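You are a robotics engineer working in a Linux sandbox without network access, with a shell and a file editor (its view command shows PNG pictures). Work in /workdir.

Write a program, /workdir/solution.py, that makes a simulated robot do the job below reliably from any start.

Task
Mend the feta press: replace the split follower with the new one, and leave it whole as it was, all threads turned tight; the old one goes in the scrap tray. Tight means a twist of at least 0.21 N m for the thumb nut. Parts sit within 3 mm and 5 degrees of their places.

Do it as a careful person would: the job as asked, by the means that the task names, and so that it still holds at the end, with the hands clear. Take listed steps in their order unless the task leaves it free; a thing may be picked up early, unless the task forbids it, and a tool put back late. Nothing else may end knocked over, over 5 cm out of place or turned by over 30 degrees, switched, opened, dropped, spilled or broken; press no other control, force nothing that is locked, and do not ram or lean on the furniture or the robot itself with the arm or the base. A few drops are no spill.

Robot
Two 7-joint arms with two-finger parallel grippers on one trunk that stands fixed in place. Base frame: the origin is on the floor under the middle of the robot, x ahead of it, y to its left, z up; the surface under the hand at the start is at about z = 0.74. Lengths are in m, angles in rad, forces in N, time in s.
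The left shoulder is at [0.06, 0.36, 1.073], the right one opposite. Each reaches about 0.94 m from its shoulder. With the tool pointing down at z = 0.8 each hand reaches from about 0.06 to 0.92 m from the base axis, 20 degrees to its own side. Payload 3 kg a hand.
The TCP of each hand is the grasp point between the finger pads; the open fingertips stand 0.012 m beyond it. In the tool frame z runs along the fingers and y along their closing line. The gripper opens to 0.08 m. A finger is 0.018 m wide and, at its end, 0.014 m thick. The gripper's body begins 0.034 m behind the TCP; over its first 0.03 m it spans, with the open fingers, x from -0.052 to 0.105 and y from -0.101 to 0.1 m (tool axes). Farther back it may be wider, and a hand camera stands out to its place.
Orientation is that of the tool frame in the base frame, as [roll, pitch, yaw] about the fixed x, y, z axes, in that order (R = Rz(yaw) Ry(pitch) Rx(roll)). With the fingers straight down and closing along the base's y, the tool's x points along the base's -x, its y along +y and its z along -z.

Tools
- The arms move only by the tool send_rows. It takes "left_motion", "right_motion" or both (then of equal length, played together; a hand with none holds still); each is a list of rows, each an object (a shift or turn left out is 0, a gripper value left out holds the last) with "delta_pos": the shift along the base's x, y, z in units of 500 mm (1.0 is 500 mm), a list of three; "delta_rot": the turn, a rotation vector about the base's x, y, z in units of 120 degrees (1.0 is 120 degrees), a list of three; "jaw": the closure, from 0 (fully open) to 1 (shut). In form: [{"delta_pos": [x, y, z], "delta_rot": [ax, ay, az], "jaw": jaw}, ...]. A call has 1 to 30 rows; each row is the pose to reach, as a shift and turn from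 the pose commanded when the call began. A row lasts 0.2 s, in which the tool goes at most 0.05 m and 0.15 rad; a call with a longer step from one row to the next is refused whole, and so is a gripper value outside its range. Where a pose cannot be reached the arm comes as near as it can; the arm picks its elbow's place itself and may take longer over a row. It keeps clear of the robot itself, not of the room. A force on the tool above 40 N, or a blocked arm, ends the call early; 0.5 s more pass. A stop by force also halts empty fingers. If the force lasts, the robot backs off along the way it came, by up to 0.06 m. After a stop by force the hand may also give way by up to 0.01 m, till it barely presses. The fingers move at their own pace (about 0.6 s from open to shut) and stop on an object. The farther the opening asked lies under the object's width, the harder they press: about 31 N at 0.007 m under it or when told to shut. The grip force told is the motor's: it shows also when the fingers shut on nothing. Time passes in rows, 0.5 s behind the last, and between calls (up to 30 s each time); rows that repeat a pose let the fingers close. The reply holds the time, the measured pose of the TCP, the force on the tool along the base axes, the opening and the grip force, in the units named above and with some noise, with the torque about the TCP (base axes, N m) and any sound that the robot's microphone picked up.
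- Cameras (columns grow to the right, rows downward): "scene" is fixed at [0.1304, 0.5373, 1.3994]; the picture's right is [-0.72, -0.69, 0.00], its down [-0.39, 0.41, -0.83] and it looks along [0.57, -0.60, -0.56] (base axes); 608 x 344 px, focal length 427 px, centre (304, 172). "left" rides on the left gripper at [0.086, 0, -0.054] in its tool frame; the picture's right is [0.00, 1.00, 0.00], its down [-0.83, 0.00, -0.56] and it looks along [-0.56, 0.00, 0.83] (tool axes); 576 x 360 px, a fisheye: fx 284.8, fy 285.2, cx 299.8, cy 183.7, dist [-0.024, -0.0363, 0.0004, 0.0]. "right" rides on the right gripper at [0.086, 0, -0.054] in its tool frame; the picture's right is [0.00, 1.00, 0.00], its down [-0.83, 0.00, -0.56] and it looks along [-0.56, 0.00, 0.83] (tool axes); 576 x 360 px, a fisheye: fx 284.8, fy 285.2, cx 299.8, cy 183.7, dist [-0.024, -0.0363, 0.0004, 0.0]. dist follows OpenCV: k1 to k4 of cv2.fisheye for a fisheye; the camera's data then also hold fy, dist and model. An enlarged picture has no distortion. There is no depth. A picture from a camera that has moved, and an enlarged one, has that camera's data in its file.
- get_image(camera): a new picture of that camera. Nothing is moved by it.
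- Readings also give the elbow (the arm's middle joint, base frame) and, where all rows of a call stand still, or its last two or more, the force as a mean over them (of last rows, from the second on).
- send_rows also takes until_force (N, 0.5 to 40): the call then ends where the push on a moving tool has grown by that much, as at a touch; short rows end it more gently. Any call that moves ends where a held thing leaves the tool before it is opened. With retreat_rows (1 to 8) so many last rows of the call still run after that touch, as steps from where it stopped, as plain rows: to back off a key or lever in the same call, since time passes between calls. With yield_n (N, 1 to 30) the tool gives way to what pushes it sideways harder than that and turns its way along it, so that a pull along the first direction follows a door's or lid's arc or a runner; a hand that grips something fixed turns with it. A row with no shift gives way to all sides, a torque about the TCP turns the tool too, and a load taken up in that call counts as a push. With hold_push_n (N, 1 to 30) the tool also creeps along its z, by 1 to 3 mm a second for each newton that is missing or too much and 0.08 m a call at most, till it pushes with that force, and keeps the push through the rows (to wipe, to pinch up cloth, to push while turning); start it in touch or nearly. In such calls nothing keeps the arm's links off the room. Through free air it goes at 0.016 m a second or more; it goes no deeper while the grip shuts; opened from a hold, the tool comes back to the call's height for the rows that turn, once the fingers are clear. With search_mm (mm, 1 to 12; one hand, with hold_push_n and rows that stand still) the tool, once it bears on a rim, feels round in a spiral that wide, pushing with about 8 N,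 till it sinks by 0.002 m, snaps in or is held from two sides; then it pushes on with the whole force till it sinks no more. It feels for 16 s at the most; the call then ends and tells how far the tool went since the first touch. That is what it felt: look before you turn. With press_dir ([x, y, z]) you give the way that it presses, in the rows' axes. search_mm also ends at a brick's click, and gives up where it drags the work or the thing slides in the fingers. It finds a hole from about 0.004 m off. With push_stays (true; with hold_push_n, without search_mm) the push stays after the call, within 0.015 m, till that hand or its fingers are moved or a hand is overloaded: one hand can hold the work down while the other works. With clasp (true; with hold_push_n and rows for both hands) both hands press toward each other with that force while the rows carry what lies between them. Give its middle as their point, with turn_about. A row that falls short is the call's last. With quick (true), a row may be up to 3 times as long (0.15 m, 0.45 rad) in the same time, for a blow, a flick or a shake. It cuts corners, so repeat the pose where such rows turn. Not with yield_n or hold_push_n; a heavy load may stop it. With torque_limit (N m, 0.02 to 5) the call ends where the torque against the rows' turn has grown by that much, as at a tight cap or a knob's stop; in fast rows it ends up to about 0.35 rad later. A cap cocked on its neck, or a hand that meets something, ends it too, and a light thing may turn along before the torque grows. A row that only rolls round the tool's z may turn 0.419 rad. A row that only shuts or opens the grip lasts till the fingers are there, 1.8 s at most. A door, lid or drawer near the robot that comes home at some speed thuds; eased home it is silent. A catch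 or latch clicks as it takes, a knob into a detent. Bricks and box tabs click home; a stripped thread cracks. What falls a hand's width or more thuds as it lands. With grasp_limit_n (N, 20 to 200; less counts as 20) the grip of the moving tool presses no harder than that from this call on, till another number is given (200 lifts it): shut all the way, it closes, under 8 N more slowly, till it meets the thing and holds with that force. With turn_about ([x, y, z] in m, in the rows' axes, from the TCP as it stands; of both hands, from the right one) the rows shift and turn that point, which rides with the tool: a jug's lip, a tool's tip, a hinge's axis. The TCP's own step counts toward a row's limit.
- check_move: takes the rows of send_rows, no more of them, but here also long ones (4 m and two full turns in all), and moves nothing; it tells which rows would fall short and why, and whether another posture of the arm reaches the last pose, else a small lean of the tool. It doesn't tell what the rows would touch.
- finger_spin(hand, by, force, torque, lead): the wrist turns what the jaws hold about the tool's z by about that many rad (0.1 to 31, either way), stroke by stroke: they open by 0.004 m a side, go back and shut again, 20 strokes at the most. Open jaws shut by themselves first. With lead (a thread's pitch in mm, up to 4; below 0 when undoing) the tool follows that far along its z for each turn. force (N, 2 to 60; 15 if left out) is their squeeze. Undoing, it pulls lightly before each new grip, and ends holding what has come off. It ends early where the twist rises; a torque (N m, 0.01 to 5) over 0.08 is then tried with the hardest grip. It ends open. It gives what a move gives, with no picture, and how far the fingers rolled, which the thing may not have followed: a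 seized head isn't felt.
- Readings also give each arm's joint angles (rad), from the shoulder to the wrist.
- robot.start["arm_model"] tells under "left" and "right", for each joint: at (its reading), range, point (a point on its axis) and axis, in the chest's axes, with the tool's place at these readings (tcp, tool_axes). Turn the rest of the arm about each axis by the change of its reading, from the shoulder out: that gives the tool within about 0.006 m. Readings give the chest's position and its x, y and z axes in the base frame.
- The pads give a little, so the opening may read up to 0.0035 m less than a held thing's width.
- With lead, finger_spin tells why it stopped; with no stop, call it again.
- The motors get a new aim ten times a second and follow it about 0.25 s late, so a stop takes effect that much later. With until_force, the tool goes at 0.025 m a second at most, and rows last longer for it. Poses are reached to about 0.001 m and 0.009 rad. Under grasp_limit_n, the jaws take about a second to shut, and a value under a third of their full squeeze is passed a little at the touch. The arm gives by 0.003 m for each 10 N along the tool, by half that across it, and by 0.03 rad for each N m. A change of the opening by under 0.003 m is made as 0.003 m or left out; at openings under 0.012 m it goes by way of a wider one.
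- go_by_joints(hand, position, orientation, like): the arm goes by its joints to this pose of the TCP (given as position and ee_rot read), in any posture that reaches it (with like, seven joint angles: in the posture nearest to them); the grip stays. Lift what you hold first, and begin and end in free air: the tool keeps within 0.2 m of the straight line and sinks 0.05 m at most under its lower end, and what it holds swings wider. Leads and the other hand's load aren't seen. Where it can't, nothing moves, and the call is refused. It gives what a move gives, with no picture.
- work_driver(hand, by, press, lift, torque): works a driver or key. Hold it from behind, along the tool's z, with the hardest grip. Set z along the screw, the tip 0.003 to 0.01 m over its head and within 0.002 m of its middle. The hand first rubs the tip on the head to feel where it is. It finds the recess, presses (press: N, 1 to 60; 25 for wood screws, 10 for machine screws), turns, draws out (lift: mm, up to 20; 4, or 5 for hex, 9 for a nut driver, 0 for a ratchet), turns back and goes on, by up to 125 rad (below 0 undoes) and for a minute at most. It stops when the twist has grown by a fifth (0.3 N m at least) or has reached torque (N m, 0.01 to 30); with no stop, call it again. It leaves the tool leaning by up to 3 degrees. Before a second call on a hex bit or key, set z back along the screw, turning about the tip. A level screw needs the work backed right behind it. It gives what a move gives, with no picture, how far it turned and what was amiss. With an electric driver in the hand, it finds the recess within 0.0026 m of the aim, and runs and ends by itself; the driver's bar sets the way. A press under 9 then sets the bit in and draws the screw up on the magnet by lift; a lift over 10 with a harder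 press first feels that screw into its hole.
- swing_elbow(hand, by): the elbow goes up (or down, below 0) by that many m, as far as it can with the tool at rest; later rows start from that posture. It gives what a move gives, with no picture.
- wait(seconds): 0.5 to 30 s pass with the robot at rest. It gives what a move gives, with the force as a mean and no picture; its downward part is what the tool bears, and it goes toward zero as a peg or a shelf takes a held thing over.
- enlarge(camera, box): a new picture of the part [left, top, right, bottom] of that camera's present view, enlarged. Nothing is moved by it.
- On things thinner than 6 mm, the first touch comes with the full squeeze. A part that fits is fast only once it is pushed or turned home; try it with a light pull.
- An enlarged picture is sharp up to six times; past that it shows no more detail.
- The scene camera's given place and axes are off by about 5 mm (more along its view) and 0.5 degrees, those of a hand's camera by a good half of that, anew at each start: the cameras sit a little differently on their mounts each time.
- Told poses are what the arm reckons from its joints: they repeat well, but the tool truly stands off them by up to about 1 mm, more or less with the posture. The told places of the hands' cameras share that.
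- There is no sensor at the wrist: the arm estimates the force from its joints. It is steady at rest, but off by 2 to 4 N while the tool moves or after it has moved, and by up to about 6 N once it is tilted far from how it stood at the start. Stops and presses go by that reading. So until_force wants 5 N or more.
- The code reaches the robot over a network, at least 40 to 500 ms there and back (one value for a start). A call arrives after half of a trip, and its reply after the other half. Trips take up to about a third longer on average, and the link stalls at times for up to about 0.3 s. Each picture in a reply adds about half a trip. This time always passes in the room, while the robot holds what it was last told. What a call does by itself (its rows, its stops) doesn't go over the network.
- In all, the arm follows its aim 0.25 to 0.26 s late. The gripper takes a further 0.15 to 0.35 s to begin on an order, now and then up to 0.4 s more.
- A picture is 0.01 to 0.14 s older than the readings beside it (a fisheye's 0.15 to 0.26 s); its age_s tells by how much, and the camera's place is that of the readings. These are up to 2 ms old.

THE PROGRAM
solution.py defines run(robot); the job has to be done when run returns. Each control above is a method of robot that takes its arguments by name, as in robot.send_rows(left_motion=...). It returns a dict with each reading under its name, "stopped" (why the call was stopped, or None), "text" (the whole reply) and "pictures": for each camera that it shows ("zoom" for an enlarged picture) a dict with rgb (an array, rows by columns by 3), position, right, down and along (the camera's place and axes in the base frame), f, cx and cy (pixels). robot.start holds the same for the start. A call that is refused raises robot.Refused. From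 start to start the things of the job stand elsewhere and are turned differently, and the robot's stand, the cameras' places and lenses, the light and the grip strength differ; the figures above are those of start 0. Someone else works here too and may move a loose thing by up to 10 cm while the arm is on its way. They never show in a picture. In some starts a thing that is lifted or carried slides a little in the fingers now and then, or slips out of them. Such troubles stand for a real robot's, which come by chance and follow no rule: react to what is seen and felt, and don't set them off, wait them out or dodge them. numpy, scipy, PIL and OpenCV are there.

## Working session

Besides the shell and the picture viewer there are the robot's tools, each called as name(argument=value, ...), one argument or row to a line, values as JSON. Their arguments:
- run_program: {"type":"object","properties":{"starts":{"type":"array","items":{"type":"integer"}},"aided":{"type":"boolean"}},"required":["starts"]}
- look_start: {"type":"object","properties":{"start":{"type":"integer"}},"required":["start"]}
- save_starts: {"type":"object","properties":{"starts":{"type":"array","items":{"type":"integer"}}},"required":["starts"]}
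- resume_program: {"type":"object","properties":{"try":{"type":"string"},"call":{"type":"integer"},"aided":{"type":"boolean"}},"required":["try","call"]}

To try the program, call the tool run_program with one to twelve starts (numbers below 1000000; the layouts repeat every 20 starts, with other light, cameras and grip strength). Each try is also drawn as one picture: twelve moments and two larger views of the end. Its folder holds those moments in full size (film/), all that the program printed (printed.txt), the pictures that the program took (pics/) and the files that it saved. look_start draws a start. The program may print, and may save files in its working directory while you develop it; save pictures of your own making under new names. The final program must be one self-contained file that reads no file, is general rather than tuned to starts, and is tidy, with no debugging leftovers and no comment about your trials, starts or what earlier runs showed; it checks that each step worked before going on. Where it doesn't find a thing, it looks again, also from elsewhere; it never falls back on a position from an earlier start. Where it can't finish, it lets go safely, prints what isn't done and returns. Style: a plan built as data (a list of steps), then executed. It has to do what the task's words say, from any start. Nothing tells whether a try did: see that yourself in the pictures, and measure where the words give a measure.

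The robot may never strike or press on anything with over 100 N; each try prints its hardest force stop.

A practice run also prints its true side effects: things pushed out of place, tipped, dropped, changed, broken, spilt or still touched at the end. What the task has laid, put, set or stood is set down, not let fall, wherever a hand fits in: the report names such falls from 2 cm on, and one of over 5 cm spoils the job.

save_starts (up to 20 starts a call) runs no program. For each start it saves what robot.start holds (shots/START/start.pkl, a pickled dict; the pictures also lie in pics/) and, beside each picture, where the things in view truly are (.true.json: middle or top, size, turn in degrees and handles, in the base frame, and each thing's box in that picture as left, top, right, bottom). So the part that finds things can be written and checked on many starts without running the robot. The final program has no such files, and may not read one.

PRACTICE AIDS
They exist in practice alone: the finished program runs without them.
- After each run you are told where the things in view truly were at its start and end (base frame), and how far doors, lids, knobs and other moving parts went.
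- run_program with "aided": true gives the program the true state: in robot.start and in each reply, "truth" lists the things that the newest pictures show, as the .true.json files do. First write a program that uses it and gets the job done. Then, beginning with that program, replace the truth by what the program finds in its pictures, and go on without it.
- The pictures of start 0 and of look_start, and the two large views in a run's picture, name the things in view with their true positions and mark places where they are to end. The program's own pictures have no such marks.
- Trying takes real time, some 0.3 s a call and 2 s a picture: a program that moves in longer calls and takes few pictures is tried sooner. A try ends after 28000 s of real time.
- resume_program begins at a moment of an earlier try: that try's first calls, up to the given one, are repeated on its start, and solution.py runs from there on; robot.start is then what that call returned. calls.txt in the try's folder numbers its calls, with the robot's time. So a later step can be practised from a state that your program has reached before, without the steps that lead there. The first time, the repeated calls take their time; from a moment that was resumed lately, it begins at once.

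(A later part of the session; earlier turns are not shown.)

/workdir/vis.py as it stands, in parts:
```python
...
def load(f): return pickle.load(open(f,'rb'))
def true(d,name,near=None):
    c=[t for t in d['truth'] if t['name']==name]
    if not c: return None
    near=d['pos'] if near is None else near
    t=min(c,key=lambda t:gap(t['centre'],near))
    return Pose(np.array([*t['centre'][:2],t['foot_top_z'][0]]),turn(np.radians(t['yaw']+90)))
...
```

```bash
cd /workdir; python3 -c "
import pickle,numpy as np
st=pickle.load(open('shots/0/start.pkl','rb'))
np.set_printoptions(precision=3,suppress=True)
m=st['arm_model']['left']
for k,v in m.items(): print(k,np.array(v))
"; grep -h "fell short" runs/010_*/log.txt | grep "#" | cut -c1-150 | head -30; grep -B8 -m1 "fell short" runs/010_start4/log.txt | cut -c1-170
```

```text
at [ 0.174  0.128  0.088  1.802 -0.014  1.212  0.266]
range [[-2.862  2.862]
 [-1.728  1.728]
 [-2.862  2.862]
 [ 0.105  3.037]
 [-2.862  2.862]
 [-0.576  3.124]
 [-3.648  2.077]]
point [[0.06  0.36  0.   ]
 [0.06  0.36  0.   ]
 [0.1   0.353 0.313]
 [0.179 0.332 0.303]
 [0.554 0.231 0.245]
 [0.554 0.231 0.245]
 [0.639 0.208 0.138]]
axis [[ 0.     0.    -1.   ]
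 [ 0.173  0.985  0.   ]
 [-0.126  0.022 -0.992]
 [ 0.258  0.966 -0.011]
 [-0.903  0.246  0.351]
 [ 0.263  0.965  0.002]
 [-0.001 -0.002  1.   ]]
slides [False False False False False False False]
tcp [0.639 0.208 0.038]
tool_axes [[-1.     0.    -0.001]
 [ 0.     1.     0.002]
 [ 0.001  0.002 -1.   ]]
 276.2   #174 r n14  [500.8, 296.2, 1013.1] y0.00 e [0.0, 0.0, 0.0] F [-0.3, 1.5, -1.2] Tz -0.02 w51.0 j7 1.03 STOP the hand fell short of its aim
 317.6   #202 r n14  [501.8, 296.5, 1015.4] y-0.00 e [0.0, 0.0, 0.0] F [0.2, 1.3, 0.6] Tz 0.16 w51.0 j7 1.04 STOP the hand fell short of its aim
 358.2   #229 r n14  [501.8, 297.6, 1014.1] y0.00 e [0.0, 0.0, 0.0] F [-1.7, 0.1, -0.8] Tz -0.03 w51.0 j7 1.05 STOP the hand fell short of its aim
 447.4   #227 r n5  [731.3, 59.5, 1014.2] y0.00 e [0.0, 0.0, 0.0] F [1.0, -0.5, 1.6] Tz 0.04 w51.0 j7 0.64 STOP the hand fell short of its aim
 492.0   #253 r n5  [731.2, 59.9, 1014.4] y-0.00 e [0.0, 0.0, 0.0] F [-0.2, 0.4, 1.5] Tz -0.17 w51.0 j7 0.63 STOP the hand fell short of its aim
 536.5   #279 r n5  [731.9, 58.9, 1015.4] y-0.00 e [0.0, 0.0, 0.0] F [0.9, -1.2, 0.0] Tz -0.11 w51.0 j7 0.62 STOP the hand fell short of its aim
 582.2   #306 r n5  [730.5, 60.7, 1014.3] y-0.00 e [0.0, 0.0, 0.0] F [0.7, -0.4, -0.5] Tz -0.06 w51.0 j7 0.62 STOP the hand fell short of its aim
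 380.1   #229 r n10 o0 [561.1, 2.7, 918.1] y-2.59 e [0.0, 0.0, 0.0] F [-0.2, -10.5, 3.5] Tz -0.08 w29.1 j7 -2.49 STOP the hand fell short of its aim
 445.4   #277 l n9  [368.7, -317.1, 1013.4] y0.00 e [0.0, 0.0, 0.0] F [-0.8, 0.3, -0.9] Tz -0.08 w51.0 j7 1.36 STOP the hand fell short of its aim
 433.5   #219 r n7  [412.5, -60.0, 1014.6] y0.00 e [-0.1, -0.5, -0.4] F [1.1, 0.9, 0.4] Tz -0.05 w51.0 j7 0.53 
 433.5  SEEK 073_r_seek_right_nut False  cpu 0.4
 436.4   #221 r n5  [412.6, 100.2, 1014.1] y0.00 e [0.0, -0.3, -0.9] F [-0.6, -1.5, -1.6] Tz 0.0 w51.0 j7 1.09 
 436.4  SEEK 074_r_seek_right_nut False  cpu 0.5
 440.1   #223 r n9  [412.6, -219.7, 1014.0] y0.00 e [0.0, -0.2, -1.0] F [0.8, 1.0, 0.7] Tz -0.14 w51.0 j7 0.13 
 440.1  SEEK 075_r_seek_right_nut False  cpu 0.5
 444.3   #225 r n10  [733.4, -60.0, 1014.8] y0.00 e [0.8, -0.5, -0.2] F [0.7, -0.1, 0.5] Tz 0.01 w51.0 j7 0.59 
 444.3  SEEK 076_r_seek_right_nut False  cpu 0.5
 447.4   #227 r n5  [731.3, 59.5, 1014.2] y0.00 e [0.0, 0.0, 0.0] F [1.0, -0.5, 1.6] Tz 0.04 w51.0 j7 0.64 STOP the hand fell short of its aim
```

```bash
cd /workdir; python3 - <<'E'
import pickle,json,glob,numpy as np
for s in range(20):
    T={}
    for f in glob.glob(f'shots/{s}/**/*.true.json',recursive=True):
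        d=json.load(open(f)); d=d if isinstance(d,list) else d.get('things',d)
        for t in d: T.setdefault(t['name'],t)
    g=lambda n:np.array(T[n]['centre'][:2]) if n in T else np.array([np.nan]*2)
    L=np.array([.06,.36]);R=np.array([.06,-.36]); d=lambda a,b:np.linalg.norm(a-b)
    p,t,n=g('press base'),g('scrap tray'),g('new follower')
    print(s,p,'L%.2f R%.2f'%(d(p,L),d(p,R)),'tray',t,'L%.2f'%d(t,L),'new',n,'L%.2f R%.2f'%(d(n,L),d(n,R)))
print(T.keys())
E
```

```text
0 [ 0.636 -0.04 ] L0.70 R0.66 tray [0.687 0.25 ] L0.64 new [ 0.684 -0.253] L0.87 R0.63
1 [0.55  0.136] L0.54 R0.70 tray [0.632 0.324] L0.57 new [ 0.574 -0.155] L0.73 R0.55
2 [0.689 0.029] L0.71 R0.74 tray [nan nan] Lnan new [ 0.678 -0.21 ] L0.84 R0.64
3 [0.651 0.048] L0.67 R0.72 tray [0.649 0.3  ] L0.59 new [ 0.633 -0.145] L0.76 R0.61
4 [0.623 0.015] L0.66 R0.68 tray [nan nan] Lnan new [ 0.642 -0.184] L0.80 R0.61
5 [ 0.58  -0.038] L0.65 R0.61 tray [0.628 0.169] L0.60 new [ 0.572 -0.277] L0.82 R0.52
6 [0.607 0.071] L0.62 R0.70 tray [0.631 0.261] L0.58 new [ 0.546 -0.175] L0.72 R0.52
7 [ 0.604 -0.05 ] L0.68 R0.63 tray [0.636 0.218] L0.59 new [ 0.56  -0.232] L0.77 R0.52
8 [ 0.604 -0.053] L0.68 R0.62 tray [0.617 0.236] L0.57 new [ 0.577 -0.258] L0.81 R0.53
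9 [ 0.62  -0.021] L0.68 R0.65 tray [0.683 0.239] L0.63 new [ 0.625 -0.217] L0.81 R0.58
10 [ 0.604 -0.075] L0.70 R0.61 tray [0.628 0.18 ] L0.60 new [ 0.615 -0.262] L0.83 R0.56
11 [ 0.603 -0.047] L0.68 R0.63 tray [0.621 0.198] L0.58 new [ 0.567 -0.235] L0.78 R0.52
12 [0.604 0.161] L0.58 R0.75 tray [0.591 0.347] L0.53 new [ 0.659 -0.058] L0.73 R0.67
13 [0.575 0.132] L0.56 R0.71 tray [0.635 0.356] L0.58 new [ 0.595 -0.114] L0.71 R0.59
14 [0.61 0.01] L0.65 R0.66 tray [0.629 0.208] L0.59 new [ 0.545 -0.248] L0.78 R0.50
15 [ 0.579 -0.124] L0.71 R0.57 tray [0.615 0.108] L0.61 new [ 0.59  -0.341] L0.88 R0.53
16 [ 0.605 -0.05 ] L0.68 R0.63 tray [0.622 0.195] L0.59 new [ 0.582 -0.31 ] L0.85 R0.52
17 [0.612 0.076] L0.62 R0.70 tray [0.629 0.296] L0.57 new [ 0.554 -0.118] L0.69 R0.55
18 [0.63  0.034] L0.66 R0.69 tray [0.681 0.246] L0.63 new [ 0.65  -0.252] L0.85 R0.60
19 [ 0.665 -0.078] L0.75 R0.67 tray [0.682 0.203] L0.64 new [ 0.634 -0.24 ] L0.83 R0.59
dict_keys(['press base', 'cheese hoop', 'new follower', 'crossbar', 'nylon spacer', 'thumb nut', 'split follower', 'feta scrap', 'press board', 'red t-shirt', 'scrap tray'])
```

```bash
cd /workdir; cp -r src src_v1; python3 - <<'E'
import json,glob,numpy as np
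for s in (0,1,5,12,15):
    T={}
    for f in glob.glob(f'shots/{s}/**/*.true.json',recursive=True):
        d=json.load(open(f)); d=d if isinstance(d,list) else d.get('things',d)
        for t in d: T.setdefault((t['name'],tuple(t['centre'])),t)
    print(s,[(k[0],k[1],t.get('size')) for k,t in T.items() if 'scrap' in k[0]])
print(t)
E
grep -A60 "STEP put_on right nut" runs/010_start5/log.txt | cut -c1-165 | head -75
```

```text
 685.6 STEP put_on right nut
 687.1   #429 r n2  [530.8, -96.9, 955.4] y-0.00 e [0.4, -0.4, 0.4] F [-2.2, 0.3, 2.4] Tz -0.02 w38.2 j7 0.18 
 689.7   #430 r n7 o51 [404.6, -259.7, 954.6] y-0.00 e [0.1, 0.3, -0.4] F [-1.9, 1.2, 1.6] Tz -0.17 w51.1 j7 -0.16 
 692.6   #431 r n5  [404.8, -259.6, 796.5] y-0.00 e [0.3, 0.4, 0.0] F [-0.9, -0.5, 1.7] Tz -0.04 w51.1 j7 0.89 
 692.6  GAUGE 125_r_right_nut OK 0.85 [404.3, -260.2, 740.2] d [-0.1, -0.2, -0.2] yaw 2.0 tilt 0.4  TRUE d[1.3, -0.2, 0.2] tilt 0
 695.7   #433 r n10  [404.2, -260.2, 754.8] y-0.00 e [-0.1, 0.0, 0.6] F [-1.0, -0.5, 1.9] Tz -0.16 w51.1 j7 1.16 
 695.7  GAUGE 126_r_right_nut OK 0.78 [403.5, -259.7, 740.2] d [-0.7, 0.5, -0.0] yaw 2.0 tilt 0.4  TRUE d[0.6, 0.3, 0.2] tilt 0
 697.1   #435 r n2  [403.6, -259.2, 754.9] y-0.00 e [-0.1, 0.5, 0.7] F [-1.2, -1.2, 2.3] Tz -0.14 w51.1 j7 1.16 
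 698.9   #436 r n0 o0 [403.6, -259.3, 754.7] y-0.00 e [-0.1, 0.4, 0.5] F [-1.4, -1.2, 2.2] Tz -0.15 w29.2 j7 1.16 
 700.1   #437 r n3  [403.5, -259.3, 769.2] y-0.00 e [-0.2, 0.4, 0.0] F [-1.3, 0.8, 0.2] Tz -0.18 w29.2 j7 1.07 
 700.1  GAUGE 127_r_right_nut OK 0.75 [403.9, -259.2, 754.2] d [0.5, 0.2, -0.5] yaw 2.0 tilt 0.2 grip [-0.4, 0.2, 15.0] TRUE d[0.9, -0.2, 0.2] tilt 0
 703.0   #439 r n6  [403.8, -259.0, 957.0] y-0.00 e [0.1, 0.7, -0.0] F [-2.3, 0.6, 0.6] Tz -0.17 w29.2 j7 -0.15 
 705.2   #440 r n7  [530.9, -95.9, 957.3] y-0.00 e [-0.2, 0.2, 0.3] F [-1.4, -1.0, 0.7] Tz -0.19 w29.2 j7 0.23 
 706.2   #441 r n2  [531.4, -96.0, 942.7] y-0.00 e [0.3, 0.1, -0.3] F [-2.0, 0.6, 2.7] Tz 0.01 w29.2 j7 0.20 
 706.2  GAUGE 128_r_right_stud OK 0.83 [531.5, -95.9, 907.0] d [0.4, 0.2, 0.0] yaw 1.4 tilt 0.0  
 706.2  GAUGE 129_r_right_nut OK 0.75 [532.6, -95.5, 928.3] d [0.9, 0.3, 0.6] yaw 1.7 tilt 0.3 grip [-1.2, 0.5, 14.4] TRUE d[1.7, 0.5, 0.3] tilt 0
 708.0   #444 r n2  [530.5, -96.3, 924.4] y-0.00 e [0.2, 0.1, -0.0] F [-1.8, 1.4, 1.9] Tz 0.0 w29.2 j7 0.17 
 710.2   #445 r n10  [530.1, -95.9, 920.9] y-0.00 e [0.0, 0.0, 0.0] F [-1.6, -0.2, 1.2] Tz -0.05 w29.2 j7 0.16 STOP stopped in row 8 (right hand): the force on the t
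 711.2   #446 r n2  [530.5, -96.4, 924.7] y-0.00 e [0.4, -0.5, 0.3] F [-1.2, 0.0, 1.1] Tz -0.12 w29.2 j7 0.17 
 711.2  GAUGE 130_r_right_nut OK 0.76 [531.1, -95.9, 909.9] d [-0.7, 0.0, -0.3] yaw 1.9 tilt 0.5 grip [-0.5, 0.5, 14.8] TRUE d[1.1, 0.1, -0.1] tilt 0
 712.6   #448 r n2  [531.6, -96.7, 925.1] y-0.00 e [0.6, -0.3, 0.3] F [-2.5, 0.3, 0.5] Tz -0.13 w29.2 j7 0.16 
 713.7   #449 r n2  [531.4, -96.4, 924.7] y-0.00 e [0.4, -0.0, -0.1] F [-0.8, -0.7, 2.7] Tz -0.12 w29.2 j7 0.15 
 714.8   #450 r n2  [530.6, -96.9, 924.4] y-0.00 e [-0.4, -0.5, -0.4] F [-1.9, 0.0, 2.4] Tz -0.07 w29.2 j7 0.16 
 716.9   #451 r n10  [530.2, -96.6, 920.9] y-0.00 e [0.0, 0.0, 0.0] F [-3.6, -0.4, 1.0] Tz -0.09 w29.2 j7 0.16 STOP stopped in row 7 (right hand): the force on the t
 717.9   #452 r n2  [530.2, -96.5, 925.3] y-0.00 e [0.0, 0.1, 0.5] F [-2.0, -0.1, -1.4] Tz -0.22 w29.2 j7 0.16 
 717.9  GAUGE 131_r_right_nut OK 0.76 [531.2, -96.2, 910.3] d [0.5, -0.2, -0.2] yaw 1.9 tilt 0.4 grip [-1.0, 0.3, 15.0] TRUE d[1.3, 0.8, -0.7] tilt 0
 719.4   #454 r n2  [532.4, -96.3, 925.1] y-0.00 e [0.7, -0.1, 0.1] F [-2.1, 0.6, 1.0] Tz -0.2 w29.2 j7 0.16 
 720.5   #455 r n2  [532.1, -95.8, 925.4] y-0.00 e [0.4, 0.4, 0.4] F [-1.2, -0.3, -0.1] Tz -0.16 w29.2 j7 0.15 
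 721.5   #456 r n2  [531.3, -96.5, 925.2] y-0.00 e [-0.4, -0.3, 0.2] F [-0.5, -0.2, 2.0] Tz -0.14 w29.2 j7 0.15 
 723.6   #457 r n10  [531.4, -96.6, 922.0] y0.01 e [0.0, 0.0, 0.0] F [-1.6, 0.1, 3.0] Tz -0.21 w29.2 j7 0.15 STOP stopped in row 7 (right hand): the force on the too
 724.6   #458 r n2  [531.0, -96.6, 925.0] y0.01 e [-0.4, 0.0, 0.0] F [-0.7, -0.1, 1.2] Tz -0.23 w29.2 j7 0.15 
 724.6  GAUGE 132_r_right_nut OK 0.75 [532.0, -96.3, 910.3] d [-0.0, 0.0, 0.3] yaw 2.3 tilt 0.3 grip [-1.0, 0.3, 14.7] TRUE d[1.0, -0.3, 0.3] tilt 0
 726.1   #460 r n2  [529.1, -95.7, 925.0] y-0.00 e [-0.2, 0.5, 0.3] F [-1.4, 0.7, 1.3] Tz -0.12 w29.2 j7 0.16 
 727.1   #461 r n2  [529.1, -95.8, 924.9] y-0.00 e [-0.2, 0.4, 0.2] F [-1.5, 0.8, 1.3] Tz -0.13 w29.2 j7 0.16 
 728.2   #462 r n2  [529.8, -96.5, 924.4] y-0.00 e [0.5, -0.3, -0.3] F [-1.1, -0.8, 1.0] Tz -0.11 w29.2 j7 0.15 
 730.7   #463 r n10  [529.5, -96.6, 917.0] y-0.00 e [0.0, 0.0, 0.0] F [-4.5, -1.1, 4.5] Tz 0.01 w29.2 j7 0.14 STOP stopped in row 9 (right hand): the force on the to
 732.0   #464 r n0 o47 [529.5, -96.3, 917.1] y-0.00 e [0.0, 0.3, 0.1] F [-2.8, 0.4, 3.6] Tz 0.0 w47.2 j7 0.14 
 733.4   #465 r n4  [529.1, -96.9, 959.1] y-0.00 e [-0.4, -0.3, 0.1] F [-1.4, 1.4, 2.2] Tz -0.05 w47.2 j7 0.22 
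 733.4  GAUGE 133_r_right_nut OK 0.82 [530.0, -96.3, 902.8] d [-0.4, -0.1, 0.5] yaw 1.9 tilt 0.4  TRUE d[1.1, 0.6, 0.8] tilt 0
 733.4 STEP run_down right nut
 735.0   #467 r n2 o51 [529.9, -96.1, 959.0] y0.00 e [-0.2, 0.3, 0.2] F [-0.5, 0.1, 1.6] Tz -0.04 w51.1 j7 0.22 
 735.0  GAUGE 134_r_right_nut OK 0.84 [530.0, -96.5, 902.6] d [-0.0, -0.2, -0.2] yaw 1.9 tilt 0.4  TRUE d[1.1, 0.5, 0.6] tilt 0
 738.1   #469 r n10  [530.1, -96.3, 917.0] y0.00 e [0.0, 0.2, 0.4] F [-0.5, -2.4, 1.7] Tz -0.07 w51.1 j7 0.14 
 738.1  GAUGE 135_r_right_nut OK 0.79 [529.3, -96.2, 902.3] d [-0.7, 0.3, -0.3] yaw 1.9 tilt 0.4  TRUE d[0.4, 0.8, 0.3] tilt 0
 739.5   #471 r n2  [530.0, -96.3, 917.0] y0.00 e [0.6, -0.1, 0.7] F [-0.4, -2.4, 1.8] Tz -0.06 w51.1 j7 0.14 
 742.4   #472 r n8 o43 [529.2, -95.7, 916.6] y2.93 e [-0.2, 0.5, 0.3] F [-1.0, -0.8, 1.6] Tz -0.09 w43.2 j7 -2.58 
 742.4  GAUGE 136_r_right_nut OK 0.79 [530.6, -96.7, 902.2] d [1.2, -0.5, -0.1] yaw 1.9 tilt 0.3  TRUE d[1.5, 0.3, 0.2] tilt 0
 743.9   #474 r n2  [529.9, -96.5, 916.7] y2.93 e [-0.6, 0.2, 0.5] F [-1.5, 0.3, 2.6] Tz -0.16 w43.2 j7 -2.57 
 745.0   #475 r n2  [530.9, -96.3, 916.4] y2.93 e [0.4, 0.4, 0.2] F [-2.2, 0.3, 2.8] Tz -0.13 w43.2 j7 -2.57 
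 748.0   #476 r n10 o0 [530.1, -97.4, 915.2] y-1.07 e [-0.4, -0.7, -0.2] F [-4.6, -2.8, 1.8] Tz -0.11 w29.2 j7 1.02 
 751.3   #477 r n10 o43 [530.7, -96.0, 915.8] y2.73 e [0.2, 0.7, 0.4] F [-1.8, -0.1, 1.9] Tz -0.08 w43.2 j7 -2.41 
 751.3  GAUGE 137_r_right_nut OK 0.78 [532.6, -98.1, 901.6] d [2.0, -1.4, -0.7] yaw 1.9 tilt 0.3  TRUE d[2.5, -1.1, 0.6] tilt 0
 752.7   #479 r n2  [533.3, -97.3, 915.4] y2.73 e [0.8, 0.8, -0.2] F [-3.0, 0.7, 1.6] Tz -0.09 w43.2 j7 -2.41 
 753.8   #480 r n2  [532.1, -98.5, 915.4] y2.73 e [-0.4, -0.4, -0.2] F [-1.9, -0.6, 2.4] Tz -0.09 w43.2 j7 -2.41 
 757.0   #481 r n10 o0 [532.7, -96.4, 914.5] y-1.27 e [0.2, 1.7, -0.3] F [0.9, 2.7, 2.2] Tz -0.17 w29.2 j7 1.20 
 760.3   #482 r n10 o43 [532.5, -98.4, 914.6] y2.72 e [0.0, -0.3, -0.2] F [-0.1, 0.3, 0.8] Tz -0.16 w43.2 j7 -2.41 
 760.3  GAUGE 138_r_right_nut OK 0.77 [535.2, -98.4, 900.6] d [2.6, -0.4, -1.0] yaw 1.9 tilt 0.7  TRUE d[2.1, 0.6, -0.4] tilt 0
 761.8   #484 r n2  [534.5, -99.0, 914.8] y2.72 e [-0.5, -0.6, 0.2] F [-2.5, -0.3, 1.6] Tz -0.13 w43.2 j7 -2.40 
 762.8   #485 r n2  [535.4, -98.6, 914.7] y2.72 e [0.4, -0.2, 0.1] F [-1.5, -1.4, 1.6] Tz -0.18 w43.2 j7 -2.41 
 766.1   #486 r n10 o0 [534.8, -98.3, 913.9] y-1.28 e [-0.2, 0.1, 0.1] F [-3.5, 1.4, 2.1] Tz -0.09 w29.2 j7 1.19 
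 769.4   #487 r n10 o43 [535.4, -98.1, 913.9] y2.70 e [0.4, 0.3, 0.1] F [-2.7, 1.0, 2.1] Tz -0.13 w43.2 j7 -2.40 Traceback (most recent call last):
  File "<stdin>", line 6, in <module>
KeyError: 'centre'
```

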